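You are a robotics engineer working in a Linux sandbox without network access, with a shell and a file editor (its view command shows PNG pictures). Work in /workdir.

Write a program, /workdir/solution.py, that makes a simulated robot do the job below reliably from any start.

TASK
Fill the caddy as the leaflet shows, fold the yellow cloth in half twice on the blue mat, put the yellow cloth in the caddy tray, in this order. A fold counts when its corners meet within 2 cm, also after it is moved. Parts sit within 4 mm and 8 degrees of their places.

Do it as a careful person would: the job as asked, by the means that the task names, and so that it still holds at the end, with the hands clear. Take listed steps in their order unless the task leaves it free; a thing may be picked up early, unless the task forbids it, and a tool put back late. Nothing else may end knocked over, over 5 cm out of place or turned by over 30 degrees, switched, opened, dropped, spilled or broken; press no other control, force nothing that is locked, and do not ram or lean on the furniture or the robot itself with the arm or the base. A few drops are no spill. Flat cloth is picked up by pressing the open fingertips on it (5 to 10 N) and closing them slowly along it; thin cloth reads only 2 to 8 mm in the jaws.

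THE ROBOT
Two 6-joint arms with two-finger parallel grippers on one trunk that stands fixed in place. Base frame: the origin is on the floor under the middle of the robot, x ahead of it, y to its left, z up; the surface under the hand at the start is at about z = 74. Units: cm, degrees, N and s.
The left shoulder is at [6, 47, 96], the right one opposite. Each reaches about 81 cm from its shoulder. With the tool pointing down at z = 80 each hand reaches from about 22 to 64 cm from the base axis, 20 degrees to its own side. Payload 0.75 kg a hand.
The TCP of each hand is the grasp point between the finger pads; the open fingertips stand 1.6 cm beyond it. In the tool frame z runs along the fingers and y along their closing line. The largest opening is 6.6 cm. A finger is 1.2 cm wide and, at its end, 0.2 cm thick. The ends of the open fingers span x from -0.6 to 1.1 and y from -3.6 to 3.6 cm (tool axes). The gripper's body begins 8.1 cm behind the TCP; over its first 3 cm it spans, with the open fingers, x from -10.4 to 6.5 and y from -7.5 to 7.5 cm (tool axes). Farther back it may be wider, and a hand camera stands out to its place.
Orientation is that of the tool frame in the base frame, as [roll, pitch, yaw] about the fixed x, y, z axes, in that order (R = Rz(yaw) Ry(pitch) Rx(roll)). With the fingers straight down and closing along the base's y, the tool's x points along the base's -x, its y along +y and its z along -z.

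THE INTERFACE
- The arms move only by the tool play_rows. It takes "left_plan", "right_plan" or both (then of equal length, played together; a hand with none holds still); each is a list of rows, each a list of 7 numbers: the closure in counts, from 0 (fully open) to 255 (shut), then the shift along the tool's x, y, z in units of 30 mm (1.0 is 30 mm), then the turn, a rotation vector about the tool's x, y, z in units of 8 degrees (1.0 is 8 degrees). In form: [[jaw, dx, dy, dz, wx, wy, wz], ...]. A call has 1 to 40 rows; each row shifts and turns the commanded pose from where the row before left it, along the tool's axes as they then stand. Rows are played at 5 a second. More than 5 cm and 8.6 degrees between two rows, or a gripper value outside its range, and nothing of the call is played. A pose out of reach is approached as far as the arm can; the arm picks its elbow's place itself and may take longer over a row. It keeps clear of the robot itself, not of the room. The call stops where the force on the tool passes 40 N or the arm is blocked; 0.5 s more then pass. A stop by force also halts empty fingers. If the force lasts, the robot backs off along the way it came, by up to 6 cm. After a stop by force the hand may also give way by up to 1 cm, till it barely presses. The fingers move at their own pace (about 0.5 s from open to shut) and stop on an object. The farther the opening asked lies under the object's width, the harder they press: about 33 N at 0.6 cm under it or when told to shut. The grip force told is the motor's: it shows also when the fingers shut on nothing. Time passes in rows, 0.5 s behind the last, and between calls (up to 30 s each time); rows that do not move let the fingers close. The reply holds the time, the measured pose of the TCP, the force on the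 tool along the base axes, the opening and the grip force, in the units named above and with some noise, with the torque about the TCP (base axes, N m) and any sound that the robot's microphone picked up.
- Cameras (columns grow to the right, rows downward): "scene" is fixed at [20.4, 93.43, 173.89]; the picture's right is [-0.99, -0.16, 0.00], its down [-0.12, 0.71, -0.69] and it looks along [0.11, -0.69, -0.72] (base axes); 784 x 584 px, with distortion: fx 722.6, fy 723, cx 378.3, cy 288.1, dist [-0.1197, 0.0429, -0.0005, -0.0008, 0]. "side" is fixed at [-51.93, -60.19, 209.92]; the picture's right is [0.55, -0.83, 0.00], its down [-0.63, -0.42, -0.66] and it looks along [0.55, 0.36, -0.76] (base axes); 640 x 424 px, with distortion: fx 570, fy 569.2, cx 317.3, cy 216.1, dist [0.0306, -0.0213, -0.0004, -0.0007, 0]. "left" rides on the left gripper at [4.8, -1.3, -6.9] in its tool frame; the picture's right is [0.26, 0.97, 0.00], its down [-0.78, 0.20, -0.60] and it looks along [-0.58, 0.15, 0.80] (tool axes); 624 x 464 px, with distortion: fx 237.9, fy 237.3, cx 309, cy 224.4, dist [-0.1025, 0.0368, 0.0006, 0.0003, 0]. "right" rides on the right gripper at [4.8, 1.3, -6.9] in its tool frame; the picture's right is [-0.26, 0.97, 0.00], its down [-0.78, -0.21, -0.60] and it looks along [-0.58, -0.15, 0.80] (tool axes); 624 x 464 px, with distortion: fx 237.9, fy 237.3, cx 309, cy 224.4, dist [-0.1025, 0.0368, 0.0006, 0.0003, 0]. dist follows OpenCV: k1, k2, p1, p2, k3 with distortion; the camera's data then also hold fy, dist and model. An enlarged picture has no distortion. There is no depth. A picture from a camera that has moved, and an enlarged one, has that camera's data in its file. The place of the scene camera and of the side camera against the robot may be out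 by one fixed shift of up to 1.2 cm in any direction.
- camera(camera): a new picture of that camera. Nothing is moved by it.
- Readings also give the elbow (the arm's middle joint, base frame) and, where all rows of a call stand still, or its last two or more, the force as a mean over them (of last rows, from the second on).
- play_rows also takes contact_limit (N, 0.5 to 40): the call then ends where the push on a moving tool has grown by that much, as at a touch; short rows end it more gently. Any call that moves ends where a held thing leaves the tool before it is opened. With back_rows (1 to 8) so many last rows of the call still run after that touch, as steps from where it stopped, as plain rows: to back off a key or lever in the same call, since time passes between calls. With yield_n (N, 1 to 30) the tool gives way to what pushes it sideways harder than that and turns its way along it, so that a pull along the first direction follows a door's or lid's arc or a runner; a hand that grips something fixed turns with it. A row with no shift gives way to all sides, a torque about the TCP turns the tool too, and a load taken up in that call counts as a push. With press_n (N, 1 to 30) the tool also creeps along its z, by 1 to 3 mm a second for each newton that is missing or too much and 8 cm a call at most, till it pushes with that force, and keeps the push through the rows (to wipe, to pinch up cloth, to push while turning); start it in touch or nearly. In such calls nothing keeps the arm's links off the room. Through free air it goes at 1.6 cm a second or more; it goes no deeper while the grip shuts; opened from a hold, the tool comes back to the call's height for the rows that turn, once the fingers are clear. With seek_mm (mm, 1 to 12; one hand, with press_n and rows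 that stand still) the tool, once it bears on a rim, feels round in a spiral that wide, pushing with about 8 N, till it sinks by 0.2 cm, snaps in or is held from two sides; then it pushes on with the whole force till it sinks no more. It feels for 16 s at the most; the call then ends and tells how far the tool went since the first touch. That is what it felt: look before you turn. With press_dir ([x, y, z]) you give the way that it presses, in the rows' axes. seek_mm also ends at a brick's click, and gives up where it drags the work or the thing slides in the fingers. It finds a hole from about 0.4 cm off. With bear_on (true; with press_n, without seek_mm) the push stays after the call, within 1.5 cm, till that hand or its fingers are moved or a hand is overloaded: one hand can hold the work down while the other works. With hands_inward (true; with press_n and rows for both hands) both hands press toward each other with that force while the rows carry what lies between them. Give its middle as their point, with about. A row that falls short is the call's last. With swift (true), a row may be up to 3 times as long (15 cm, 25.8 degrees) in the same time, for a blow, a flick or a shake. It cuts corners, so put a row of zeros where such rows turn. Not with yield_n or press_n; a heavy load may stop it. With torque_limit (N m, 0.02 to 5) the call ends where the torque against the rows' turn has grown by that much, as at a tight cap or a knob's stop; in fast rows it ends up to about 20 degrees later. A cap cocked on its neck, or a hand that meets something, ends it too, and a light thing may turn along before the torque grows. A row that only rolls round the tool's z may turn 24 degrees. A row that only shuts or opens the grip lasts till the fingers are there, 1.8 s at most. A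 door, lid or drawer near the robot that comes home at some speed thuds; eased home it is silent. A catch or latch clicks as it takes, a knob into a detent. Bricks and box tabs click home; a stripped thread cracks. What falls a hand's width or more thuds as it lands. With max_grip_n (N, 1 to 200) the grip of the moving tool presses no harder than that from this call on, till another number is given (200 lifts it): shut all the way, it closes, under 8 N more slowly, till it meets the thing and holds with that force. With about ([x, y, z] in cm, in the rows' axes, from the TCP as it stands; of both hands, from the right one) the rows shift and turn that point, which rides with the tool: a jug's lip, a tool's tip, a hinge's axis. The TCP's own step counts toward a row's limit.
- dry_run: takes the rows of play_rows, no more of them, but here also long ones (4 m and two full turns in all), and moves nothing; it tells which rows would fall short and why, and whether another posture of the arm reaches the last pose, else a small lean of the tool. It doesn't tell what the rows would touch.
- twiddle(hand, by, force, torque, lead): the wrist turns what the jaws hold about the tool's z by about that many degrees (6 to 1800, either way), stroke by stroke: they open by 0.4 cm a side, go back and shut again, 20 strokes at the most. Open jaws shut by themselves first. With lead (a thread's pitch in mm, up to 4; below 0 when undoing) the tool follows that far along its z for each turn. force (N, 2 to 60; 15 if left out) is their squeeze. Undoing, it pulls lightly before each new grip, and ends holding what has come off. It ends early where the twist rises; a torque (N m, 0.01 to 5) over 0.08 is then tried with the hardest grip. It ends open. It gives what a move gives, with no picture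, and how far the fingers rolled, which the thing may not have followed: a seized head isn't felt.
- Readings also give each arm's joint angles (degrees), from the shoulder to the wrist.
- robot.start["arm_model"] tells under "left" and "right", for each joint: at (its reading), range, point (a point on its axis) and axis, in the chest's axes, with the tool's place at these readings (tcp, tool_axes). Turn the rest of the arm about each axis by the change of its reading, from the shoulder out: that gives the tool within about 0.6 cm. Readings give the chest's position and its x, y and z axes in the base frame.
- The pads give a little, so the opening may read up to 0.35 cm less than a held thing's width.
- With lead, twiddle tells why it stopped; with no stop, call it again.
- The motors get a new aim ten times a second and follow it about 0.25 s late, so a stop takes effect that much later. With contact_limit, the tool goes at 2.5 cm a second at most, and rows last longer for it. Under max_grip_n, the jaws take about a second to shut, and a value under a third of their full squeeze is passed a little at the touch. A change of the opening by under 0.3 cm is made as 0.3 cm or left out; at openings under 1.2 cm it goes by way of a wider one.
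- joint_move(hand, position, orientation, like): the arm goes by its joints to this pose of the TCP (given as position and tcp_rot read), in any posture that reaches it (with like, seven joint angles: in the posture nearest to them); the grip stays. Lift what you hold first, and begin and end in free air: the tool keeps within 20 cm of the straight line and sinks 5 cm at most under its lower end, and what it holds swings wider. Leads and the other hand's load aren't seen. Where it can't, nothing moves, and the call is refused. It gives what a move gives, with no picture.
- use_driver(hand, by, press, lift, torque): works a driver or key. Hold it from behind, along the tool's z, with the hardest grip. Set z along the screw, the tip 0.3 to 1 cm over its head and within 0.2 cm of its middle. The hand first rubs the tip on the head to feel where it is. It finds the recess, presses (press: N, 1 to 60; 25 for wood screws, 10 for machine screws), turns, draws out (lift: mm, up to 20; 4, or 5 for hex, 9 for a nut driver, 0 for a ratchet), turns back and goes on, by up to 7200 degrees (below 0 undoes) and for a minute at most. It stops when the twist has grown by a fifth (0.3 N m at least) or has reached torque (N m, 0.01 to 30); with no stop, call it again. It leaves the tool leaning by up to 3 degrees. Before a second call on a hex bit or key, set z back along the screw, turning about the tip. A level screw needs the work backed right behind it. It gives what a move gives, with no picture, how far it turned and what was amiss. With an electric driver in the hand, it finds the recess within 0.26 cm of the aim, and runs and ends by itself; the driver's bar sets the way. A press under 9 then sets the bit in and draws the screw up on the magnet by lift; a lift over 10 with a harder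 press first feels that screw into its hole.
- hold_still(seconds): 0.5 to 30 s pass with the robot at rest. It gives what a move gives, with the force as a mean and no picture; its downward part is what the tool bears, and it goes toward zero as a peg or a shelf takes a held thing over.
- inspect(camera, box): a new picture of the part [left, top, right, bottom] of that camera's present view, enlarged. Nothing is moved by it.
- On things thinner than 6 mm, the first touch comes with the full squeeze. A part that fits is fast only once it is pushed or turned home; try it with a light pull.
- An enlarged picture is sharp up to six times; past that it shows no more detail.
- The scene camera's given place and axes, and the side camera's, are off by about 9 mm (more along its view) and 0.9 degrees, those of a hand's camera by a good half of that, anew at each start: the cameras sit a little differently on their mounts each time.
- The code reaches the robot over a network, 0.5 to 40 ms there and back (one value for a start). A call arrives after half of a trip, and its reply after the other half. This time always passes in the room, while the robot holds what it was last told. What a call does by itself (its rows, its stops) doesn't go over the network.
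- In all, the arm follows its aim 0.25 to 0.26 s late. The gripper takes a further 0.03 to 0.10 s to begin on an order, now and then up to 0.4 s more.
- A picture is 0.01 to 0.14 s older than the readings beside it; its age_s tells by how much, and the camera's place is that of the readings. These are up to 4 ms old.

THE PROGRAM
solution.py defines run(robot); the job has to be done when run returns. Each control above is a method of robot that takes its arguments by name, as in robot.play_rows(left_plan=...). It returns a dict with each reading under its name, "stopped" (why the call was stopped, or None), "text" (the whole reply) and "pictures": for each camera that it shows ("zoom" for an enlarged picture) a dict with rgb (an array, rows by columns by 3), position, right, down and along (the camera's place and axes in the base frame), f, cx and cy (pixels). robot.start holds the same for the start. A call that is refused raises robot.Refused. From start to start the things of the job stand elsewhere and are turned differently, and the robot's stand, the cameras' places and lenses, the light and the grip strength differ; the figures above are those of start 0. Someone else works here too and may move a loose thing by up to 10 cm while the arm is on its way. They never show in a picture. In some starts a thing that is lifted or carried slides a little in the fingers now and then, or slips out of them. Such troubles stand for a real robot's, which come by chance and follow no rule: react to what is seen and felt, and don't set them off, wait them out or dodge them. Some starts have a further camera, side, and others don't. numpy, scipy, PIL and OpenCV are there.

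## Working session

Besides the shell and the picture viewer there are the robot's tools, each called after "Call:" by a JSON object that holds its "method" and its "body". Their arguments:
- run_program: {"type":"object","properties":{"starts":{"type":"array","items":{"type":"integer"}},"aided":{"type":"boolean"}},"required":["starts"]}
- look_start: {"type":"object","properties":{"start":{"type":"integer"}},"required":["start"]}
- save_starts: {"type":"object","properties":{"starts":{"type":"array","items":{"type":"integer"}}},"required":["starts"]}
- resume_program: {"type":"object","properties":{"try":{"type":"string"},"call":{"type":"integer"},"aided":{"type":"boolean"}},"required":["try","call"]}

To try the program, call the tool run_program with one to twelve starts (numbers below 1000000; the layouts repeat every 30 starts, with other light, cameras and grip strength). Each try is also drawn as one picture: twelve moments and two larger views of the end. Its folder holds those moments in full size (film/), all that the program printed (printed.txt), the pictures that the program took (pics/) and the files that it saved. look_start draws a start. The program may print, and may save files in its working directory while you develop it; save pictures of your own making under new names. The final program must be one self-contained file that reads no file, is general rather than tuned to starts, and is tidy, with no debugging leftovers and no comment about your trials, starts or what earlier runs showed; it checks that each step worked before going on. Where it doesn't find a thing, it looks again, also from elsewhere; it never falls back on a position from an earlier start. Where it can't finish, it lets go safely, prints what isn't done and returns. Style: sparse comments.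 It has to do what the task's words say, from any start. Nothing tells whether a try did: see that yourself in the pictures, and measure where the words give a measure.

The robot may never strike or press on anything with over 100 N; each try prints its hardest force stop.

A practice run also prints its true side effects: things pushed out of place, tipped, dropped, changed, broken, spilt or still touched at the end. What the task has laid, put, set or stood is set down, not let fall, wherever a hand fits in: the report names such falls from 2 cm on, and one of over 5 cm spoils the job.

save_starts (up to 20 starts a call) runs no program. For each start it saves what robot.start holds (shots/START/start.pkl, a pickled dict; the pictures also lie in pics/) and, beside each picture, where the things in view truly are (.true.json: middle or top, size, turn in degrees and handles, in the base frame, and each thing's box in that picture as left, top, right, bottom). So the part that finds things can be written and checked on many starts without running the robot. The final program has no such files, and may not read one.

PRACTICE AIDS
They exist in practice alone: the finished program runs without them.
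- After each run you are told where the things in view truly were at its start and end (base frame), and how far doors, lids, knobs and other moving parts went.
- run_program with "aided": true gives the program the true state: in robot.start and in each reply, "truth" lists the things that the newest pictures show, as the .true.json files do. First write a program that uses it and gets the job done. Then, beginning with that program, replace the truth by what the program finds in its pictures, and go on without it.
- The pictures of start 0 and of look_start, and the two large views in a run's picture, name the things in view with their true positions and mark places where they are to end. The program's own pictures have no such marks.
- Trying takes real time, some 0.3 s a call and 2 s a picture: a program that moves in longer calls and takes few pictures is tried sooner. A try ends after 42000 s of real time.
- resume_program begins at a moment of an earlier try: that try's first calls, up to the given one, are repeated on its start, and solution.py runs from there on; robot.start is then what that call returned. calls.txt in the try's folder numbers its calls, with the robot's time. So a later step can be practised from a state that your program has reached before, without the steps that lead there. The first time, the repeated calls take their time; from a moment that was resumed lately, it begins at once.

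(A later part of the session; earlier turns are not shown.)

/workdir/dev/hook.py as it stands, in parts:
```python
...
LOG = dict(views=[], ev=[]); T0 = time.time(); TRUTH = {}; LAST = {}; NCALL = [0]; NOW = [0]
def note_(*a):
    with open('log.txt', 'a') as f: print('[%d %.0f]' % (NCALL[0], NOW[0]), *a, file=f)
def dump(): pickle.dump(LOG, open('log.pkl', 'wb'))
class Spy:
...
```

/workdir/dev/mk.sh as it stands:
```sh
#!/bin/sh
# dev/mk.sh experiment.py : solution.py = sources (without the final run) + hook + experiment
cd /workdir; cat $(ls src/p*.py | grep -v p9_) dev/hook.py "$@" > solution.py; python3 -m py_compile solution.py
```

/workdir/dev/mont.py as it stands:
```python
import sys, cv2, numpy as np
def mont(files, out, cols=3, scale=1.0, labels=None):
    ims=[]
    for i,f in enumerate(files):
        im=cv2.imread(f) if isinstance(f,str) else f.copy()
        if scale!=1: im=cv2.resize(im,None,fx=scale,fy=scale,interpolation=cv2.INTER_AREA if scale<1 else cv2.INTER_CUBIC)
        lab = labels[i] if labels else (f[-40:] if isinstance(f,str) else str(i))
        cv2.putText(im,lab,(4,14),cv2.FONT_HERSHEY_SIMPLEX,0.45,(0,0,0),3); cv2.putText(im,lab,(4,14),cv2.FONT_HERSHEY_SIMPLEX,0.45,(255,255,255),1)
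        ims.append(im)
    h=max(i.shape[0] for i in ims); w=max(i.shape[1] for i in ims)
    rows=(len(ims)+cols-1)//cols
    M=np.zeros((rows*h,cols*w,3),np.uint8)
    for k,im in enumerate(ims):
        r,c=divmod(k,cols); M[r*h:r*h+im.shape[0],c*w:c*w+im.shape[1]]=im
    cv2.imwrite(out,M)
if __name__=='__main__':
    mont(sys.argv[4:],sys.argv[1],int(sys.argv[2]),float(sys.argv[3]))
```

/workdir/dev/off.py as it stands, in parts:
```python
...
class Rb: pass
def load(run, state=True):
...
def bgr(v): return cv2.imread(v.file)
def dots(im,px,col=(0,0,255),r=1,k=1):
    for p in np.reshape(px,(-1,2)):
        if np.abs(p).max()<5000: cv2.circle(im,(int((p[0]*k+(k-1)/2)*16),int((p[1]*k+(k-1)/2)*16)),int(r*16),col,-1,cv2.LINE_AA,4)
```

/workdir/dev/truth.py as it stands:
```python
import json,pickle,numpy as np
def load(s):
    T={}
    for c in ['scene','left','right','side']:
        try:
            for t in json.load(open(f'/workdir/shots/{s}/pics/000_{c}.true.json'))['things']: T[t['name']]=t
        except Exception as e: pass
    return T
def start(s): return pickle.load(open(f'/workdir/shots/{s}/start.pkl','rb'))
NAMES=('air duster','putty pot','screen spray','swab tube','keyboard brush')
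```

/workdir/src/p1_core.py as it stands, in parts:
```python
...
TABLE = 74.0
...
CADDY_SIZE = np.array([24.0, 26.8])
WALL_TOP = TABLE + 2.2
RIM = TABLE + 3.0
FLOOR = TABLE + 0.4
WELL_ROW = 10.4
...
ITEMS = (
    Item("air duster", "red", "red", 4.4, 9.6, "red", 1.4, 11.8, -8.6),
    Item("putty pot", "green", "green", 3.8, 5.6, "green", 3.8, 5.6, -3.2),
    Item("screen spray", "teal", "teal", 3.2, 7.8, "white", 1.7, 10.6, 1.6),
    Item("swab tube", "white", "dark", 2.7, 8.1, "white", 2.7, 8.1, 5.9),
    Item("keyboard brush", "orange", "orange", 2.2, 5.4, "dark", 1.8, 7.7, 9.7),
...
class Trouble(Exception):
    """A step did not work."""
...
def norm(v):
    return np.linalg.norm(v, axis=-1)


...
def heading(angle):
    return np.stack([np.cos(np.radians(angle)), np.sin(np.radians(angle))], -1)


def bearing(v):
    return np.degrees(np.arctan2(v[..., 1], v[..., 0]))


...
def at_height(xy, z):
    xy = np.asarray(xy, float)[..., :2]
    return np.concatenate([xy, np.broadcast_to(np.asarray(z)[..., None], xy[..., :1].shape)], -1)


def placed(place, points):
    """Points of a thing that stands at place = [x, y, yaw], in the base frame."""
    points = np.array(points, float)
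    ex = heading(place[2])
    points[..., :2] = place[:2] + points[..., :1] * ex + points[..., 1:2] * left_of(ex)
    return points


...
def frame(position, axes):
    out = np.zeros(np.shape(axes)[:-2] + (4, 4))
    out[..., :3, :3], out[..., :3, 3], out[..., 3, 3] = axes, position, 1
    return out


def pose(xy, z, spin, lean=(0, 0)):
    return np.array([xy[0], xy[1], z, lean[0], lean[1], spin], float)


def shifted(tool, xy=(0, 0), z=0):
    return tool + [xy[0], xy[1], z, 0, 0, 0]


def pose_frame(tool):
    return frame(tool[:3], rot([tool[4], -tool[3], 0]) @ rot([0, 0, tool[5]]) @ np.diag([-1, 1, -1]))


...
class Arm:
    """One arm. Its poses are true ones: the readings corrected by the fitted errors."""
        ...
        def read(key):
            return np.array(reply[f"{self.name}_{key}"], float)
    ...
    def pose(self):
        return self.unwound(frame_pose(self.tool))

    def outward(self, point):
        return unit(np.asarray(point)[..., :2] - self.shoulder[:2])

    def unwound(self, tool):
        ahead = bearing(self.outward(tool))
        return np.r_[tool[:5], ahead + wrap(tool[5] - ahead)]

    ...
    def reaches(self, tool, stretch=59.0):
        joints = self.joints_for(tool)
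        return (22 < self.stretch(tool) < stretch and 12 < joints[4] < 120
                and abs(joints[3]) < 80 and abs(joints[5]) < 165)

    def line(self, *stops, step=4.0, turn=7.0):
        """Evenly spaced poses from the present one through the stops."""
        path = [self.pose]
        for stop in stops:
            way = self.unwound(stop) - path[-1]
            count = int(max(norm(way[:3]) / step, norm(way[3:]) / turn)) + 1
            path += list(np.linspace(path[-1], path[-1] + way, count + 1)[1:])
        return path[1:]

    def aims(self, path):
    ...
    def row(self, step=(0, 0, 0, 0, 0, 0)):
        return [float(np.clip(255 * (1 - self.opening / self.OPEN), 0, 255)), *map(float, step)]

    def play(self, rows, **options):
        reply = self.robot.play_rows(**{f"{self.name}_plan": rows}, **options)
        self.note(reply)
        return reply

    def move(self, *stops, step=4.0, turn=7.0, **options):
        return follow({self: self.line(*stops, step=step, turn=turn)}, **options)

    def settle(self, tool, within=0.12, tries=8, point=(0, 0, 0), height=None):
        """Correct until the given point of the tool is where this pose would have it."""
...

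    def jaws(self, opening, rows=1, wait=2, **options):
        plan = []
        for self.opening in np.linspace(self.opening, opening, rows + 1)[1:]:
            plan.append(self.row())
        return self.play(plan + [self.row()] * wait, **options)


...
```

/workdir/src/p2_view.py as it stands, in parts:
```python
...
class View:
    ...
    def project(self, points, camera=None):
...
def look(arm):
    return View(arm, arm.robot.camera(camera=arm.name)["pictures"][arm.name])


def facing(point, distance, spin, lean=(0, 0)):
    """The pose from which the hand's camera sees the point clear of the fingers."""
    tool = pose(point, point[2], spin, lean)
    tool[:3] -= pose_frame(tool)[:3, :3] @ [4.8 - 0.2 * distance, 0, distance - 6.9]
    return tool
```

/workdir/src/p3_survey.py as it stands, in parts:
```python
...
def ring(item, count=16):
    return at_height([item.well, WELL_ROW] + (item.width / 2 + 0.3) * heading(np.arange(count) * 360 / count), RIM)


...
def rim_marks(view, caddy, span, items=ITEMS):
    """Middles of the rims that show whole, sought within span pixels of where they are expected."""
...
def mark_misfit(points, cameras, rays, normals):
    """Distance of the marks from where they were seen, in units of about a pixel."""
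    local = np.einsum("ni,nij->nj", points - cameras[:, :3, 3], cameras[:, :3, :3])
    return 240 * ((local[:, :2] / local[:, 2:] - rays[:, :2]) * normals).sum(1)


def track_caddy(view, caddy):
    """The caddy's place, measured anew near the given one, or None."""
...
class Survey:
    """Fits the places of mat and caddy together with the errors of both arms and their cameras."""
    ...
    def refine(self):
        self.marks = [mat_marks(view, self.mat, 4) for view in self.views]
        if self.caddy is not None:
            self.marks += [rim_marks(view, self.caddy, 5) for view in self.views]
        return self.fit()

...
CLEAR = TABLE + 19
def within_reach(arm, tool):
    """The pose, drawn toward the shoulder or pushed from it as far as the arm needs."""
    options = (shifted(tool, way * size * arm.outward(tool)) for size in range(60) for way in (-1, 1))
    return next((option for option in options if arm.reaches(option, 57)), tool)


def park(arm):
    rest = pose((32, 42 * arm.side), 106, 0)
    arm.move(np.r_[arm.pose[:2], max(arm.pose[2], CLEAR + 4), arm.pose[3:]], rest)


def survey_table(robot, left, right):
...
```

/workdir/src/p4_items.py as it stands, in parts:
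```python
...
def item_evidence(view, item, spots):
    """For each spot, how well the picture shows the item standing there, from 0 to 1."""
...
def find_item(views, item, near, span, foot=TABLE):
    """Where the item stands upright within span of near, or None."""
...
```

```bash
cd /workdir && python3 - <<'E'
p='src/p3_survey.py'; s=open(p).read()
s=s.replace("self.marks += [rim_marks(view, self.caddy, 5) for view in self.views]","self.marks += [find(view, self.caddy, 5) for view in self.views for find in (rim_marks, wall_marks)]")
s=s.replace('''    rest = pose((32, 42 * arm.side), 106, 0)
    arm.move(np.r_[arm.pose[:2], max(arm.pose[2], CLEAR + 4), arm.pose[3:]], rest)
''','''    rest = pose((30, 48 * arm.side), 106, 0)
    if norm(arm.pose[:3] - rest[:3]) > 4:
        travel(arm, rest)
''')
s=s.replace('''def park(arm):''','''def raised(tool, z):
    return shifted(tool, z=max(z - tool[2], 0))


def travel(arm, tool):
    """Go there over the top of everything on the table."""
    if arm.move(raised(arm.pose, CLEAR), raised(tool, CLEAR), tool, wait=1):
        raise Trouble(f"the {arm.name} arm was stopped on its way")


def park(arm):''')
open(p,'w').write(s)
p='src/p1_core.py'; s=open(p).read()
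s=s.replace('''            count = int(max(norm(way[:3]) / step, norm(way[3:]) / turn)) + 1
            path += list(np.linspace(path[-1], path[-1] + way, count + 1)[1:])
        return path[1:]
''','''            count = int(max(norm(way[:3]) / step, norm(way[3:]) / turn) + 0.999)
            path += list(np.linspace(path[-1], path[-1] + way, count + 1)[1:])
        return path[1:] or path
''')
s=s.replace('''    def jaws(self''','''    def press(self, rows, force, **options):
        down = [float(part) for part in -self.tool[2, :3]]
        return self.play(rows, press_n=force, press_dir=down, **options)

    def jaws(self''')
open(p,'w').write(s)
E
cat > src/p5_caddy.py <<'E'

# ---------------------------------------------------------------- filling the caddy

def block(*spans):
    ticks = [np.linspace(low, high, int((high - low) / 1.7) + 2) for low, high in spans]
    return np.stack(np.meshgrid(*ticks), -1).reshape(-1, 3)


HAND_BODY = np.concatenate([block((-1.9, 2.4), (-7.5, 7.5), (-9.8, -7)), block((3, 6.7), (-2.4, 2.4), (-9.3, -7)),
                            block((-3.6, 2.5), (-3, 3), (-22, -10)), block((-10.6, -4), (-2.4, 2.4), (-14, -9.7))])


def hand_points(opening):
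    fingers = [(x * min(0.6 + 0.42 * d, 2.8), side * (opening / 2 + y * min(0.3 + 0.47 * d, 2.7)), 1.6 - d)
               for d in np.arange(0, 8.5, 0.9) for x in (-1, 0, 1) for y in (0, 1) for side in (-1, 1)]
    return np.concatenate([fingers, HAND_BODY])


def holding(point, yaw, tilt):
    """The pose that has the point between its fingertips, with a level closing line."""
    return shifted(pose(point, point[2], yaw, tilt * heading(yaw)), -0.4 * np.sin(np.radians(tilt)) * heading(yaw))


def backed(tool, distance):
    return np.r_[tool[:3] - distance * pose_frame(tool)[:3, 2], tool[3:]]


def grip_height(item):
    return max(4.6, item.shoulder - 1.8)


Grasp = namedtuple("Grasp", "arm tilt take put room")


class Filling:
    def __init__(self, survey):
        self.left, self.right = survey.arms
        self.caddy = survey.caddy
        self.spots, self.seated = {}, []
        for item in ITEMS:
            spot = find_item(survey.views, item, self.caddy, 42)
            if spot is not None:
                self.spots[item] = at_height(spot, TABLE)

    def well(self, item):
        return placed(self.caddy, [item.well, WELL_ROW, FLOOR])

    def room(self, arm, tool, hand, item):
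        """Least distance from these points of the hand, and from the forearm, to all but the item."""
        matrix = pose_frame(tool)
        wrist = backed(tool, arm.HAND)[:3]
        forearm = wrist - at_height(np.outer(range(0, 25, 3), arm.outward(wrist)), 4)
        points = np.concatenate([hand @ matrix[:3, :3].T + matrix[:3, 3], forearm])
        xy, z = points[:, :2], points[:, 2]
        local = placed(np.array([0, 0, -self.caddy[2]]), xy - self.caddy[:2])
        outside = (np.abs(local) - CADDY_SIZE / 2).max(1)
        gaps = [z - TABLE, np.maximum(xy[:, 0] - 18.5, z - 83),
                np.maximum(np.abs(outside + 0.25) - 0.25, z - WALL_TOP),
                np.max([outside, WELL_ROW - 3 - local[:, 1], z - RIM], 0) + 0.7]
        for other, spot in self.spots.items():
            if other is not item:
                gaps += [np.maximum(norm(xy - spot[:2]) - width / 2, z - spot[2] - top)
                         for width, top in ((other.width, other.shoulder), (other.cap_width, other.height))]
        return np.min(gaps)

    def best_yaw(self, arm, item, foot, tilt, spare, wanted):
        hand, best = hand_points(min(item.width + spare, arm.OPEN)), (-9, None)
        for turn in sorted(range(-140, 141, 10), key=abs):
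            tool = holding(foot + [0, 0, grip_height(item)], bearing(arm.outward(foot)) + turn, tilt)
            path = tool, backed(tool, 3), backed(tool, 6), backed(tool, 10)
            if arm.reaches(tool, 59.8) and arm.reaches(path[-1], 59.8):
                room = min(wanted, *(self.room(arm, p, hand, item) for p in path)) - abs(turn) / 600
                best = max(best, (room, tool[5]), key=lambda option: option[0])
        return best

    def plan(self, item, source, target):
        options = []
        for arm in (self.right, self.left):
            for tilt in range(0, 66, 6):
                put_room, put = self.best_yaw(arm, item, target, tilt, 0.8, 0.9)
                if put is not None:
                    take_room, take = self.best_yaw(arm, item, source, tilt, 2.0, 1.5)
                    if take is not None:
                        options.append(Grasp(arm, tilt, take, put, min(put_room, 0.6 * take_room)))
        return max(options, key=lambda grasp: grasp.room - grasp.tilt / 200, default=None)

    def overview(self, arm, point, distance=36, turn=0):
        park(self.left if arm is self.right else self.right)
        ahead = arm.outward(point)
        stances = [facing(at_height(point, TABLE + 3), distance, bearing(ahead) + turn, tilt * ahead)
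                   for tilt in range(10, 51, 5)]
        travel(arm, next((s for s in stances if arm.reaches(s, 57)), within_reach(arm, stances[0])))
        view = look(arm)
        caddy = track_caddy(view, self.caddy)
        if caddy is not None:
            self.caddy = caddy
        return view

    def pick(self, item, grasp):
        arm, spot = grasp.arm, self.spots[item]
        park(self.left if arm is self.right else self.right)
        arm.opening = arm.OPEN
        tool = holding(spot + [0, 0, grip_height(item)], grasp.take, grasp.tilt)
        travel(arm, backed(tool, 10))
        seen = find_item([look(arm)], item, spot, 1.2, spot[2])
        note_('seen', seen, spot)
        if seen is None:
            raise Trouble(f"the {item.name} is no longer where it stood")
        if norm(seen - spot[:2]) > 0.3:
            tool, spot = shifted(tool, seen - spot[:2]), at_height(seen, spot[2])
        arm.opening = min(item.width + 2.0, arm.OPEN)
        arm.move(backed(tool, 7), backed(tool, 1), step=2.5, wait=1)
        arm.settle(tool, 0.15, 5, height=0.2)
        foot = (np.linalg.inv(arm.tool) @ [*spot, 1])[:3] * [1, 0, 1]
        arm.jaws(item.width - 0.2, rows=5, wait=1)
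        arm.jaws(0)
        note_('grip', arm.gap, arm.grip, arm.pose - tool)
        if abs(arm.gap - item.width) > 0.6:
            raise Trouble(f"the {item.name} was not gripped")
        return foot

    def carry(self, item, grasp, foot, target):
        arm = grasp.arm
        tool = holding(target, grasp.put, grasp.tilt)
        tool[:3] = target - pose_frame(tool)[:3, :3] @ foot
        rim = at_height(item.width / 2 * heading(np.arange(0, 360, 45)), 0) @ arm.tool[:3, :3] + foot
        hand = np.concatenate([hand_points(item.width), rim])
        for lift in range(6, 16):
            top = arm.pose[2] + lift
            stops = raised(arm.pose, top), arm.unwound(raised(tool, top))
            if all(self.room(arm, p, hand, item) > 2 for p in np.linspace(*stops, 30)):
                break
        note_('lift', lift)
        arm.move(*stops, shifted(tool, z=1), step=2.5, wait=1)
        return tool

    def seat(self, item, grasp, foot):
        arm, well = grasp.arm, self.well(item)
        tool = self.carry(item, grasp, foot, at_height(well, RIM + 0.5))

        def sunk():
            return (arm.tool @ [*foot, 1])[2] < FLOOR + 0.8

        def rep(tag): note_(tag, (arm.tool @ [*foot, 1])[:3] - well, arm.gap, arm.force)
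        arm.settle(tool, 0.1, 6, foot, 0.3)
        rep('hover'); look(arm)
        r = arm.press([arm.row()] * 14, 4)
        rep('press')
        if not sunk():
            r = arm.press([arm.row()] * 14, 6, seek_mm=5)
            rep('seek'); note_([l for l in r['text'].split('\n') if not l.startswith(('left', 'right', 'chest'))])
        arm.jaws(item.width + 0.8, rows=2)
        arm.move(backed(arm.pose, 10), step=2.5)
        arm.opening = arm.OPEN

    def fill(self):
        for item in ITEMS:
            grasp = self.plan(item, self.spots[item], self.well(item))
            note_(item.name, grasp and (grasp.arm.name, np.array(grasp[1:])))
            if grasp is None or grasp.room < 0.1:
                continue
            foot = self.pick(item, grasp)
            self.seat(item, grasp, foot)
            old = self.caddy
            view = self.overview(grasp.arm, placed(self.caddy, [0, 5]))
            self.spots[item] = self.well(item)
            seen = find_item([view], item, self.well(item), 1.2, FLOOR)
            note_('done', self.caddy - old, None if seen is None else seen - self.well(item)[:2], TRUTH[item.name]['foot_top_z'], TRUTH[item.name]['tilt'])

E
cat > dev/x4.py <<'E'
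def run(robot):
    robot = Spy(robot); L, R = Arm(robot, 'left'), Arm(robot, 'right')
    try:
        s = survey_table(robot, L, R)
        LOG['state'] = dict(L=L.error, R=R.error, mat=s.mat, caddy=s.caddy, bal=(L.balance, R.balance))
        F = Filling(s); F.fill(); LOG['state']['caddy'] = F.caddy
        park(L); park(R); print('t', NOW[0], round(time.time() - T0))
    except Trouble as e: print(e)
    finally: dump()
E
dev/mk.sh dev/x4.py
cat > dev/plans.py <<'E'
from off import *
import time
for s in map(int,sys.argv[1:]):
    rb=Rb(); rb.start=TR.start(s); T=TR.load(s); F=Filling.__new__(Filling); F.left,F.right=Arm(rb,'left'),Arm(rb,'right')
    F.caddy=np.r_[T['caddy']['centre'][:2],T['caddy']['yaw']]; F.spots={i:at_height(T[i.name]['centre'],TABLE) for i in ITEMS if i.name in T}; o=[]; t=time.time()
    for i in ITEMS:
        if i in F.spots:
            g=F.plan(i,F.spots[i],F.well(i)); o.append('%s%2d %4.1f'%(g.arm.name[0],g.tilt,g.room) if g else '   --   ')
        F.spots[i]=F.well(i)
    print('%2d'%s,' | '.join(o),round(time.time()-t))
E
python3 dev/plans.py $(seq 0 14) > /tmp/a.txt & python3 dev/plans.py $(seq 15 29) > /tmp/b.txt; wait; cat /tmp/a.txt /tmp/b.txt
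```

```text
 0 r18  0.9 | r12  0.8 | r 6  0.8 | r 0  0.8 | r12  0.8 3
 1    --    | r54  0.2 | r48  0.3 | r54  0.2 | r54  0.2 1
 2 r12  0.8 | r 6  0.8 | r 0  0.8 | r 0  0.8 | r12  0.8 4
 3 r42  0.8 | r36  0.8 | r30  0.8 | r24  0.8 | r24  0.8 2
 4 l12  0.9 | l30 -0.6 | r54  0.7 | r54  0.8 | r54  0.8 2
 5 r54  0.4 | r48  0.4 | r48  0.4 | r60  0.4 | r42  0.2 1
 6 l24  0.9 | r54 -0.4 | r54  0.7 | r54  0.8 | r48  0.5 1
 7 r42  0.9 | r36  0.5 | r42  0.8 | r42  0.8 | r42  0.6 2
 8 l18  0.9 | r36 -0.1 | r24  0.9 | r12  0.9 | r12  0.8 3
 9 l48  0.8 | r18  0.9 | r 6  0.8 | r 0  0.8 | r24  0.3 4
10 l30  0.9 | r48  0.1 | r36  0.9 | r30  0.9 | r24  0.8 2
11    --    | r48  0.8 | r42  0.8 | r36  0.8 | r30  0.8 1
12    --    |    --    |    --    | r54  0.1 | r54  0.2 1
13 r24  0.9 | r18  0.8 | r12  0.8 | r18  0.8 | r18  0.8 3
14 r30  0.9 | r24  0.8 | r18  0.8 | r18  0.8 | r18  0.8 3
15 r30  0.8 | r24  0.8 | r18  0.8 | r12  0.8 | r12  0.8 3
16 r30  0.9 | r18  0.9 | r12  0.8 | r 6  0.8 | r12  0.8 3
17 r42  0.8 | r42  0.8 | r30  0.8 | r30  0.8 | r24  0.8 2
18 r42  0.8 | r30  0.7 | r24  0.8 | r24  0.8 | r18  0.8 2
19    --    |    --    | r48  0.3 | r60  0.3 | r54  0.2 1
20 r12  0.9 | r18  0.8 | r 6  0.8 | r12  0.8 | r18  0.8 3
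21 l24  0.9 | r36  0.1 | r30  0.9 | r24  0.8 | r24  0.8 2
22 r24  0.9 | r12  0.8 | r 6  0.9 | r 0  0.8 | r12  0.8 3
23 r18  0.9 | r18  0.8 | r12  0.8 | r12  0.8 | r18  0.8 4
24 r24  0.9 | r18  0.8 | r12  0.8 | r24  0.6 | r12  0.8 3
25 r36  0.2 | r24  0.9 | r12  0.8 | r12  0.8 | r18  0.8 3
26 r24  0.9 | r12  0.8 | r 6  0.9 | r 0  0.8 | r18  0.8 3
27 l30  0.9 | r30  0.8 | r24  0.8 | r18  0.8 | r18  0.8 3
28    --    | r54  0.4 | r42  0.8 | r30  0.9 | r24  0.8 1
29 r30  0.9 | r30  0.8 | r18  0.8 | r18  0.8 | r18  0.8 3
```

```bash
cd /workdir && python3 - <<'E'
p='src/p5_caddy.py'; s=open(p).read()
s=s.replace("y * min(0.3 + 0.47 * d, 2.7)","y * np.clip(0.55 * d - 0.2, 0.2, 2.5)").replace("tilt, 0.8, 0.9)","tilt, 0.5, 0.9)").replace("item.width + 0.8, rows=2","item.width + 0.5, rows=2").replace("range(0, 66, 6)","range(0, 69, 4)")
open(p,'w').write(s)
E
dev/mk.sh dev/x4.py; python3 dev/plans.py 1 4 5 6 8 10 11 12 19 21 25 28
```

```text
 1    --    | r52  0.5 | r44  0.6 | r48  0.5 | r52  0.4 2
 4 l12  0.9 | l64 -0.0 | r56  0.7 | r52  0.8 | r52  0.8 3
 5 r52  0.6 | r48  0.4 | r40  0.6 | r44  0.5 | r52  0.5 2
 6 l24  0.9 | r56 -0.3 | r52  0.7 | r56  0.8 | r48  0.6 2
 8 l16  0.9 | r32 -0.1 | r20  0.9 | r16  0.9 | r12  0.8 5
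10 l28  0.9 | r44  0.5 | r36  0.9 | r28  0.9 | r20  0.8 3
11    --    | r48  0.8 | r36  0.9 | r32  0.8 | r24  0.8 2
12    --    |    --    |    --    | r56  0.5 | r56  0.4 1
19    --    |    --    | r48  0.7 | r48  0.5 | r52  0.5 1
21 l24  0.9 | r36  0.1 | r28  0.9 | r24  0.8 | r20  0.8 4
25 r32  0.5 | r20  0.9 | r12  0.8 | r12  0.8 | r12  0.8 4
28    --    | r52  0.4 | r40  0.9 | r32  0.9 | r24  0.8 2
```

Call:
{"method": "run_program", "body": {"starts": [7], "aided": true}}

```text
start 7: the program ran to its end; ended at 229 s after 111 calls; force stops 0; side effects: none; picture: runs/012_start7/film.png
truly, at the start (base frame, cm): air duster middle [34.0, -14.0, 79.9], turned -58.0 degrees; putty pot middle [36.6, -29.4, 76.8], turned -135.0 degrees; screen spray middle [39.1, -37.9, 79.3], turned 152.0 degrees; swab tube middle [52.3, -32.7, 78.0], turned -28.0 degrees; keyboard brush middle [37.3, -21.6, 77.8], turned -156.0 degrees; yellow cloth middle [47.0, 25.1, 76.0], its own corners [[37.2, 23.8, 75.2], [43.2, 21.0, 74.3], [56.1, 19.1, 74.3], [46.5, 38.0, 74.4]], 23% lying open; blue mat top [42.7, 18.0, 74.2], turned -77.0 degrees; caddy tray top [52.8, -15.6, 74.4], turned -77.0 degrees; caddy middle [55.7, -14.9, 75.5], turned -77.0 degrees
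truly, at the end (base frame, cm): air duster middle [63.4, -4.5, 80.3], turned -31.0 degrees; putty pot middle [63.8, -10.5, 78.5], turned -82.0 degrees; screen spray middle [65.5, -14.6, 79.7], turned -107.0 degrees; swab tube middle [52.3, -32.7, 78.0], turned -28.0 degrees; keyboard brush middle [68.7, -22.8, 80.8], turned -171.0 degrees; yellow cloth middle [47.0, 25.1, 76.0], its own corners [[37.2, 23.8, 75.2], [43.2, 21.0, 74.3], [56.1, 19.1, 74.3], [46.5, 38.0, 74.4]], 23% lying open; blue mat top [42.7, 18.0, 74.2], turned -77.0 degrees; caddy tray top [52.1, -15.9, 74.4], turned -77.0 degrees; fan carton middle [29.5, 49.3, 75.2], turned -70.0 degrees; white spares box right front ear middle [23.0, 56.6, 74.1], turned to -0.0 degrees (shut 90.0, open 0.0); paste carton middle [41.1, 52.5, 75.1], turned 7.0 degrees; white spares box right side middle [32.5, 58.9, 74.1], turned to 0.0 degrees (shut 90.0, open 0.0); white spares box right back ear middle [41.7, 61.1, 74.1], turned to 0.0 degrees (shut 90.0, open 0.0); white spares box front wall middle [20.3, 68.6, 74.1], turned to -0.0 degrees (shut 90.0, open 0.0); white spares box middle [29.6, 70.9, 74.1], turned -77.0 degrees; white spares box inner wall middle [15.5, 67.5, 74.1], turned to 0.0 degrees (shut 90.0, open 0.0)
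truly, parts that move: white spares box right front ear turns from 90 (shut) to 0 (open) degrees: -0 at the start, -0 to -0 on the way, -0 at the end; white spares box right side turns from 90 (shut) to 0 (open) degrees: 0 at the start, 0 to 0 on the way, 0 at the end; white spares box right back ear turns from 90 (shut) to 0 (open) degrees: 0 at the start, 0 to 0 on the way, 0 at the end; white spares box front wall turns from 90 (shut) to 0 (open) degrees: -0 at the start, -0 to -0 on the way, -0 at the end; white spares box inner wall turns from 90 (shut) to 0 (open) degrees: 0 at the start, 0 to 0 on the way, 0 at the end; white spares box back wall turns from 90 (shut) to 0 (open) degrees: -0 at the start, -0 to -0 on the way, -0 at the end; white spares box right lid wing turns from 90 (shut) to 0 (open) degrees: 0 at the start, 0 to 0 on the way, 0 at the end; white spares box wall top turns from 90 (shut) to 0 (open) degrees: -0 at the start, -0 to -0 on the way, -0 at the end
t 229.4 257
```

```bash
cd /workdir && cat runs/012_start7/log.txt
```

```text
[44 61] air duster ('right', array([40.  ,  8.71, 35.71,  0.86]))
[46 81] seen [ 34.27 -14.47] [ 34.57 -14.47  74.  ]
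[50 87] grip 4.28 31.8 [ 0.09  0.19  0.07  0.36  0.25 -0.29]
[50 87] lift 6
[53 93] hover [-0.03  0.04  2.93] 4.28 [3.2 3.4 2.4]
[55 96] press [ 0.12  0.17 -0.04] 4.28 [-12.5  -9.3   6.3]
[59 101] done [ 0.15  0.16 -0.21] [0.05 0.1 ] [74.4, 86.2] 0
[59 101] putty pot ('right', array([ 40.  , -21.09,  61.66,   0.8 ]))
[61 105] seen [ 36.77 -29.82] [ 36.92 -29.92  74.  ]
[65 111] grip 3.64 31.9 [ 0.07  0.18  0.02  0.07  0.34 -0.19]
[65 111] lift 13
[68 119] hover [-0.05 -0.02  3.02] 3.64 [-8.2 -2.5 -2.9]
[70 122] press [0.72 0.38 2.52] 3.64 [-3.8 -2.5  6.2]
[71 139] seek [0.85 0.63 2.46] 3.64 [-17.1 -10.2   9.4]
[71 139] ['time: 138.6', 'the right tool went since the first touch: [0.07, 0.23, -0.04]']
[75 144] done [-0.84 -0.18  0.58] [-0.65 -0.5 ] [74.8, 82.3] 58
[75 144] screen spray ('right', array([ 36.  , -35.08,  68.17,   0.83]))
[77 148] seen [ 39.42 -38.47] [ 39.32 -38.12  74.  ]
[81 154] grip 3.04 31.9 [ 0.03  0.05 -0.05 -0.    0.43  0.2 ]
[81 154] lift 9
[83 161] hover [0.08 0.02 3.11] 3.04 [-18.2  -6.9   1.6]
[85 164] press [0.57 0.43 2.49] 3.04 [-17.6  -7.    5.4]
[86 180] STOP play_rows stopped in row 14 (right hand): it sank and bears again, or is held from two sides; the commanded pose is now the measured one
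[86 180] seek [ 0.13 -0.71  0.01] 3.04 [17.4  5.6  2.7]
[86 180] ['time: 180.5', 'the right tool went since the first touch: [-0.33, -1.17, -2.47]', 'stopped in row 14 (right hand): it sank and bears again, or is held from two sides; the commanded pose is now the measured one']
[90 186] done [ 0.19 -0.33 -0.94] [-0.2  0. ] [74.4, 85.0] 0
[90 186] swab tube None
[90 186] keyboard brush ('right', array([20.  , 38.07, 20.96,  0.9 ]))
[92 190] seen [ 37.72 -22.12] [ 37.82 -22.07  74.  ]
[97 197] grip 2.08 31.9 [-0.08  0.18 -0.06 -0.18  0.08  0.38]
[97 197] lift 6
[103 206] hover [ 0.07 -0.02  3.23] 2.08 [ 1.3  0.2 -5.5]
[105 209] press [1.06 0.63 2.63] 2.08 [3.7 1.  4.5]
[106 222] seek [ 1.2  -0.39  2.62] 2.04 [18.9  6.4  9.3]
[106 222] ['time: 221.9', 'the right tool went since the first touch: [0.0, -1.08, -0.01]']
[110 227] done [-0.13  0.03 -0.33] None [77.0, 84.7] 0
```

```bash
cd /workdir && ls runs/012_start7/pics/*.png | tail -12 | tr '\n' ' '; cd runs/012_start7/pics; python3 /workdir/dev/mont.py /workdir/view/a.png 4 0.65 046_right.png 061_right.png 077_right.png 092_right.png 054_right.png 069_right.png 084_right.png 104_right.png 059_right.png 075_right.png 090_right.png 110_right.png
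```

```text
runs/012_start7/pics/057_right.png runs/012_start7/pics/067_right.png runs/012_start7/pics/073_right.png runs/012_start7/pics/076_right.png runs/012_start7/pics/086_right.png runs/012_start7/pics/093_right.png runs/012_start7/pics/096_right.png runs/012_start7/pics/104_right.png runs/012_start7/pics/111_right.png runs/012_start7/pics/113_right.png runs/012_start7/pics/127_right.png runs/012_start7/pics/134_right.png [ WARN:0@0.008] global loadsave.cpp:275 findDecoder imread_('046_right.png'): can't open/read file: check file path/integrity
Traceback (most recent call last):
  File "/workdir/dev/mont.py", line 17, in <module>
    mont(sys.argv[4:],sys.argv[1],int(sys.argv[2]),float(sys.argv[3]))
    ~~~~^^^^^^^^^^^^^^^^^^^^^^^^^^^^^^^^^^^^^^^^^^^^^^^^^^^^^^^^^^^^^^
  File "/workdir/dev/mont.py", line 6, in mont
    if scale!=1: im=cv2.resize(im,None,fx=scale,fy=scale,interpolation=cv2.INTER_AREA if scale<1 else cv2.INTER_CUBIC)
                    ~~~~~~~~~~^^^^^^^^^^^^^^^^^^^^^^^^^^^^^^^^^^^^^^^^^^^^^^^^^^^^^^^^^^^^^^^^^^^^^^^^^^^^^^^^^^^^^^^^
cv2.error: OpenCV(4.12.0) /io/opencv/modules/imgproc/src/resize.cpp:4208: error: (-215:Assertion failed) !ssize.empty() in function 'resize'
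```

View /workdir/view/a.png

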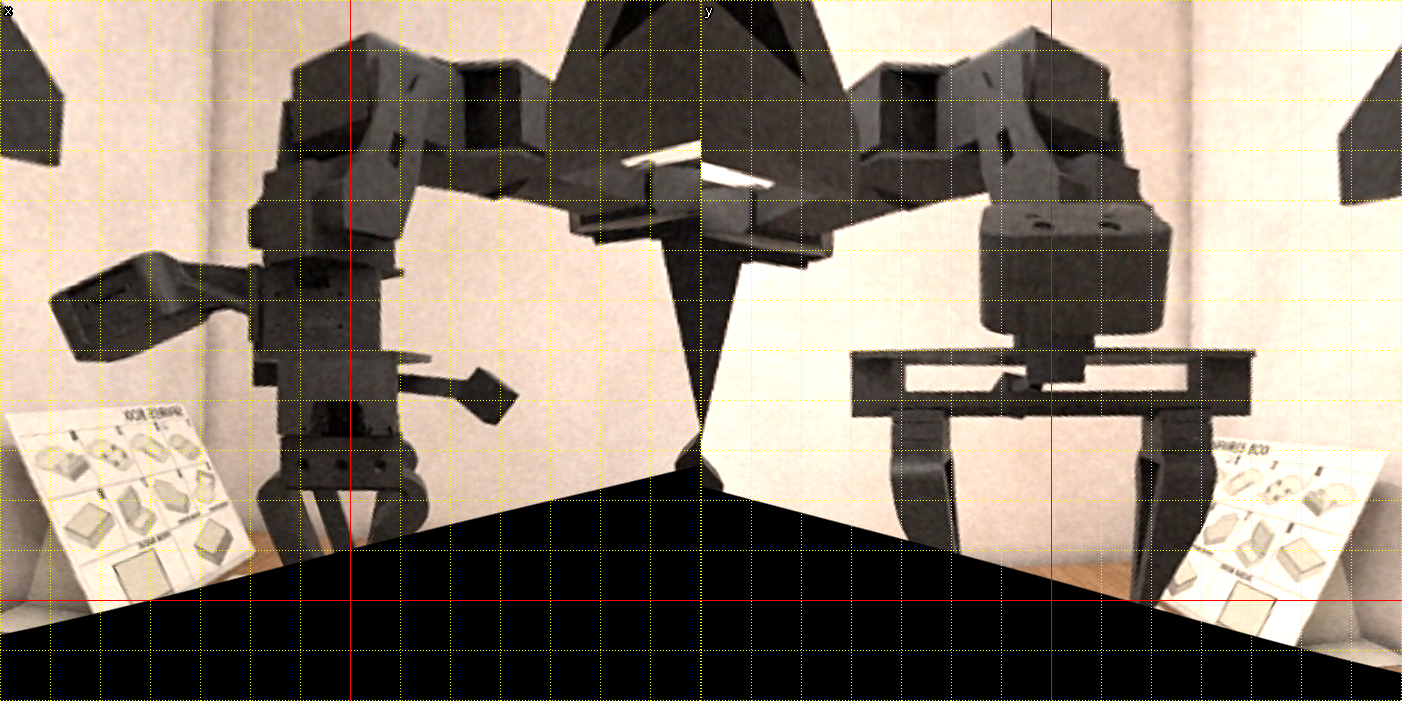

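```bash
cd /workdir && rm view/a.png; python3 - <<'E'
import sys,time; sys.path.insert(0,'dev')
from off import *
D=load('012_start7'); ims=[]; c=D['state']['caddy']; T=TR.load(7)
print([l['call'] for l in D['views'][21:]], c-[*T['caddy']['centre'][:2],T['caddy']['yaw']], D['state']['mat'][:2]-T['blue mat']['top'][:2],D['state']['R'])
for k,(it,s) in enumerate(zip([ITEMS[i] for i in (0,1,2,4)],[(34.27,-14.47),(36.77,-29.82),(39.42,-38.47),(37.72,-22.12)])):
    v=D['view'](21+3*k); im=bgr(v)
    for r,z in ((it.width/2,0),(it.width/2,it.shoulder),(it.cap_width/2,it.height)): dots(im,v.project(at_height(s+r*heading(np.arange(0,360,15)),z+74)),(255,255,0),1.2)
    ims.append(im[:330,100:520]); v=D['view'](22+3*k); im=bgr(v)
    for i in ITEMS: dots(im,v.project(placed(c,ring(i,24))),(0,255,255),1.2)
    ims.append(im[:330,100:520]); v=D['view'](23+3*k); c=track_caddy(v,c); ims.append(bgr(v)[:330,100:520])
mont([ims[3*j+i] for i in range(3) for j in range(4)],'view/a.png',4,1)
E
head -50 runs/012_start7/calls.txt | tail -8
```

```text
[46, 54, 59, 61, 69, 75, 77, 84, 90, 92, 104, 110] [-0.06 -1.04 -1.14] [ 0.94 -0.6 ] [-0.11  0.2   0.25 -1.79 -0.93 -3.35 -0.01 -0.    0.08 -0.09 -0.31 -0.72 -0.14 -0.16 -0.21  0.49  0.27]
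43 61.2 s play_rows
44 61.2 s camera
45 80.9 s play_rows
46 80.9 s camera
47 82.7 s play_rows
48 83.6 s play_rows
49 85.5 s play_rows
50 86.9 s play_rows
```

View /workdir/view/a.png

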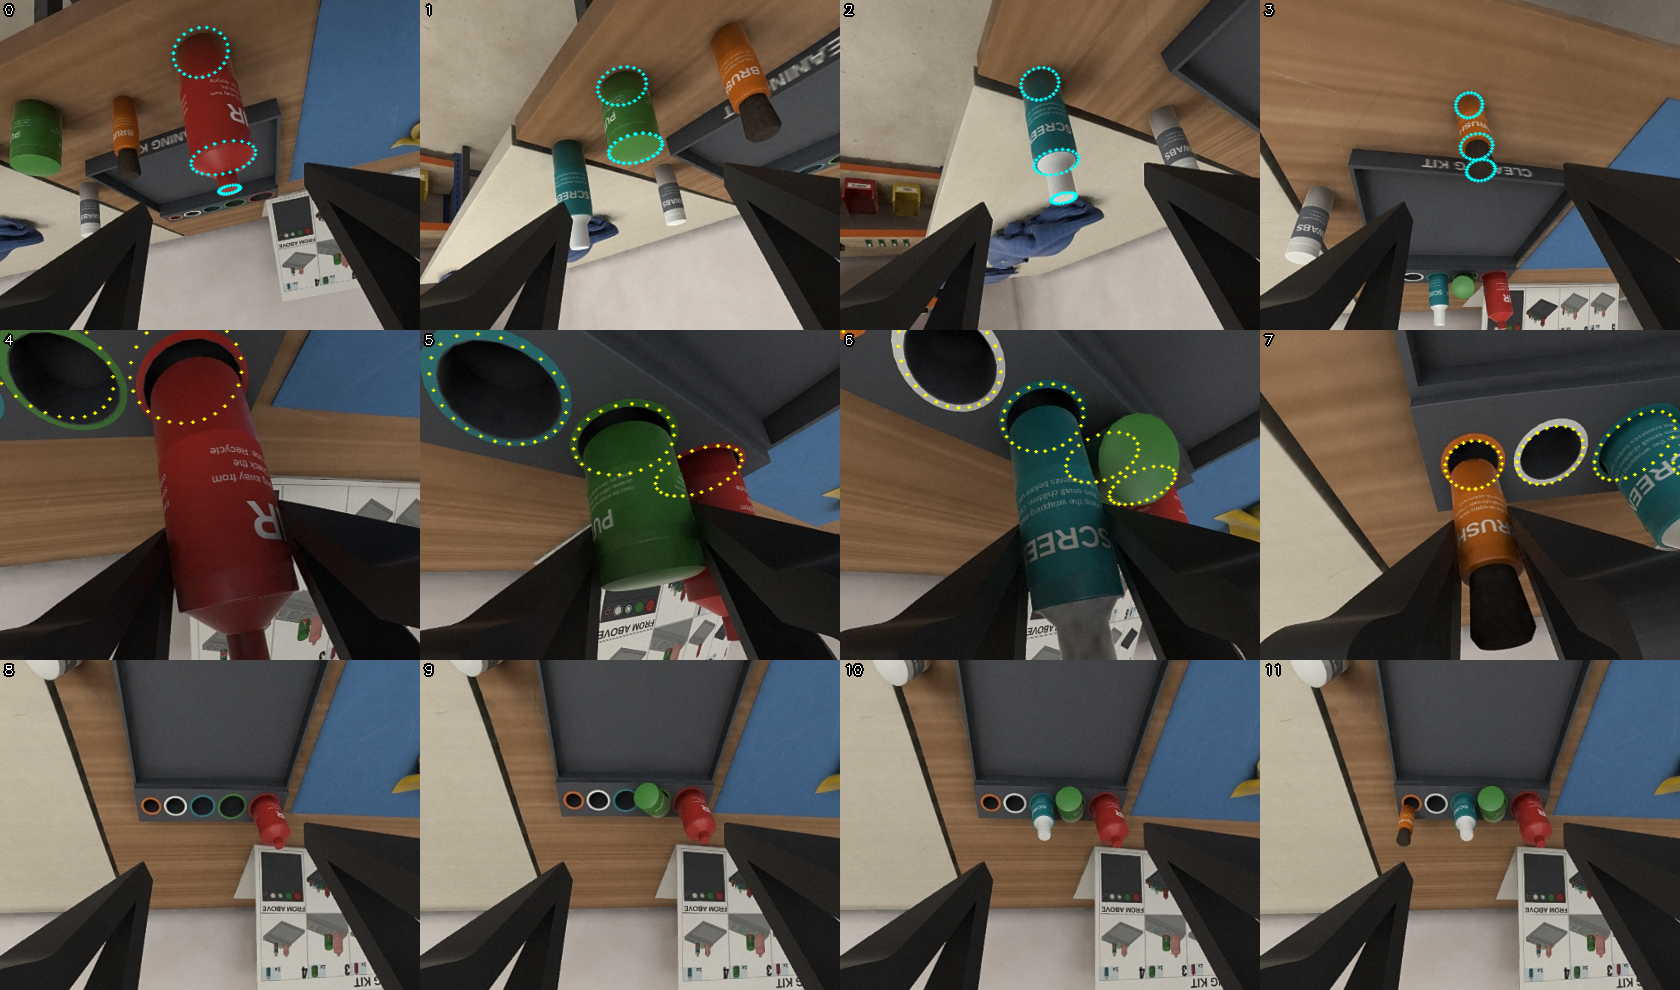

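```bash
cd /workdir && cat > dev/res.py <<'E'
from off import *
for run in sys.argv[1:]:
    D=load(run); A=list(D['arms'].values()); S=Survey(A); S.mat,S.caddy=D['state']['mat'],D['state']['caddy']; S.views=[D['view'](i) for i in range(21)]
    for k in range(3): print(run,S.refine(),S.mat,S.caddy)
    print(A[0].error,A[1].error,sep='\n')
    for i,v in enumerate(S.views):
        o=[]
        for m in S.marks:
            if m.view is v: o.append('%3d %.2f'%(len(m.points),np.median(np.abs(mark_misfit(placed(getattr(S,m.thing),m.points),v.frame[None].repeat(len(m.points),0),m.rays,m.normals)))) if len(m.points) else '   -    ')
        print(i,*o,v.joints.round(0),v.mount[:3,3],v.log['pic']['age_s'],sep=' | ')
E
python3 dev/res.py 012_start7
```

```text
012_start7 0.15131880789864716 [ 43.64  17.4  -77.18] [ 56.25 -15.62 -77.27]
012_start7 0.14291550508721884 [ 43.64  17.4  -77.17] [ 56.27 -15.62 -77.24]
012_start7 0.14364035247357784 [ 43.64  17.4  -77.17] [ 56.27 -15.62 -77.24]
[ 0.13  0.17 -0.04 -2.28 -3.65 -0.17  0.02 -0.01  0.09  0.02 -0.03 -0.16  0.3   0.26 -0.12  0.32  0.29]
[-0.11  0.2   0.25 -1.79 -0.93 -3.35 -0.01 -0.    0.08 -0.09 -0.31 -0.72 -0.14 -0.16 -0.21  0.49  0.27]
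0 | 100 0.07 |    -     |  88 0.13 | [-40.   8.  69.  -0. 104. -40.] | [ 4.83 -1.24 -7.02] | 0.043
1 | 118 0.09 |   8 0.36 | 106 0.10 | [-46.  22.  55.   2. 107.  -0.] | [ 4.81 -1.27 -7.01] | 0.019
2 |  95 0.09 |    -     |  12 0.10 | [-44.  -3. 102.   2.  88. -67.] | [ 4.83 -1.28 -7.01] | 0.042
3 | 117 0.12 |   2 0.59 | 102 0.18 | [ -84.   17.  100.   43.   60. -107.] | [ 4.82 -1.26 -7.01] | 0.045
4 |  55 0.11 |   8 0.19 | 101 0.19 | [-62.  44.  54.  36.  84.  -0.] | [ 4.83 -1.26 -7.03] | 0.047
5 |    -     |    -     |  12 0.44 | [-19.  23.  98.  -3.  13.   5.] | [ 4.84 -1.28 -7.04] | 0.029
6 |  57 0.20 |   6 0.48 | 128 0.30 | [-23.  34.  71. -32.  79.   7.] | [ 4.83 -1.27 -7.01] | 0.025
7 | 123 0.13 |    -     |  91 0.19 | [ 10. -16. 141. -38.  70. 133.] | [ 4.83 -1.27 -7.01] | 0.047
8 |  70 0.14 |   8 0.23 |  79 0.26 | [-56.  32.  54.   3. 103.  67.] | [ 4.82 -1.23 -7.01] | 0.016
9 |  93 0.09 |  10 0.23 | 115 0.11 | [-41.  41.  54.   2. 104.   0.] | [ 4.82 -1.24 -7.  ] | 0.048
10 |  59 0.29 |    -     |  26 0.41 | [-19.  -8. 130.   1.  30.   1.] | [ 4.82 -1.24 -7.  ] | 0.025
11 | 121 0.05 |   4 0.42 | 145 0.15 | [ 42.  22.  55.  -0. 104.   0.] | [ 4.75  1.27 -6.88] | 0.033
12 | 126 0.16 |   2 0.24 |  74 0.14 | [ 50.  31.  55.   1. 100. -64.] | [ 4.76  1.25 -6.86] | 0.025
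13 |  68 0.06 |  10 0.17 |  61 0.26 | [ 10.  44.  54.  36.  69. -84.] | [ 4.76  1.32 -6.87] | 0.038
14 |  72 0.10 |   6 0.45 | 136 0.18 | [19. 36. 69. 36. 77. -3.] | [ 4.73  1.3  -6.85] | 0.023
15 |  71 0.13 |   2 0.97 |  30 0.19 | [52. 27. 91. -1. 13.  5.] | [ 4.76  1.28 -6.88] | 0.019
16 |  29 0.11 |  10 0.14 |  94 0.25 | [ 50.  43.  55. -32.  80.   5.] | [ 4.73  1.29 -6.89] | 0.042
17 |  52 0.06 |   8 0.27 | 155 0.13 | [ 65.  23.  90. -37.  59. 105.] | [ 4.75  1.29 -6.9 ] | 0.027
18 |  36 0.05 |  10 0.18 | 148 0.14 | [ 54.  32.  52.   3. 101.  70.] | [ 4.77  1.3  -6.89] | 0.03
19 |  28 0.11 |  10 0.47 | 137 0.20 | [ 29.  41.  54.   3. 101.   4.] | [ 4.76  1.27 -6.86] | 0.043
20 |  68 0.16 |  10 0.44 | 120 0.18 | [ 42.  11. 106.   2.  34.   3.] | [ 4.76  1.26 -6.86] | 0.023
```

```bash
cd /workdir && cat > dev/it.py <<'E'
from off import *
import time
for run in sys.argv[1:]:
  D=load(run); T=TR.load(int(run.split('start')[1])%30); V=[D['view'](i) for i in range(21)]
  S=Survey(list(D['arms'].values())); m=D['state']['mat']; tm=np.r_[T['blue mat']['top'][:2],bearing(np.array(T['blue mat']['top'][:2])-T['caddy']['centre'][:2])-bearing(np.array([-35,-5]))]
  for it in ITEMS:
    t=time.time(); c=find_item(V,it,D['state']['caddy'],42)
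    tr=placed(np.r_[m[:2],m[2]-tm[2]],np.array(T[it.name]['centre'][:2])-tm[:2])
    ev=lambda p:''.join('%d'%min(9,10*item_evidence(v,it,at_height(p,TABLE)[None])[0]) for v in V)
    print(it.name[:6],c-tr,ev(tr),ev(c) if norm(c-tr)>1 else '')
E
python3 dev/it.py 012_start7 011_start12
```

```text
air du [-0.06  0.02] 000900109008600009900 
putty  [-0.1   0.05] 000700507006000009910 
screen [-0.11  0.02] 000000901000000002600 
swab t [20.49 57.21] 000690022007000000060 100436000082030443004
keyboa [0.07 0.05] 000820927006000000490 
air du [-0.02  0.08] 900600009009800009990 
putty  [-0.09  0.07] 900000006007000009950 
screen [-0.04  0.15] 700100715008000005900 
swab t [0.   0.04] 990900099009900000900 
keyboa [ 0.02 -0.02] 500000900009000001970 
```

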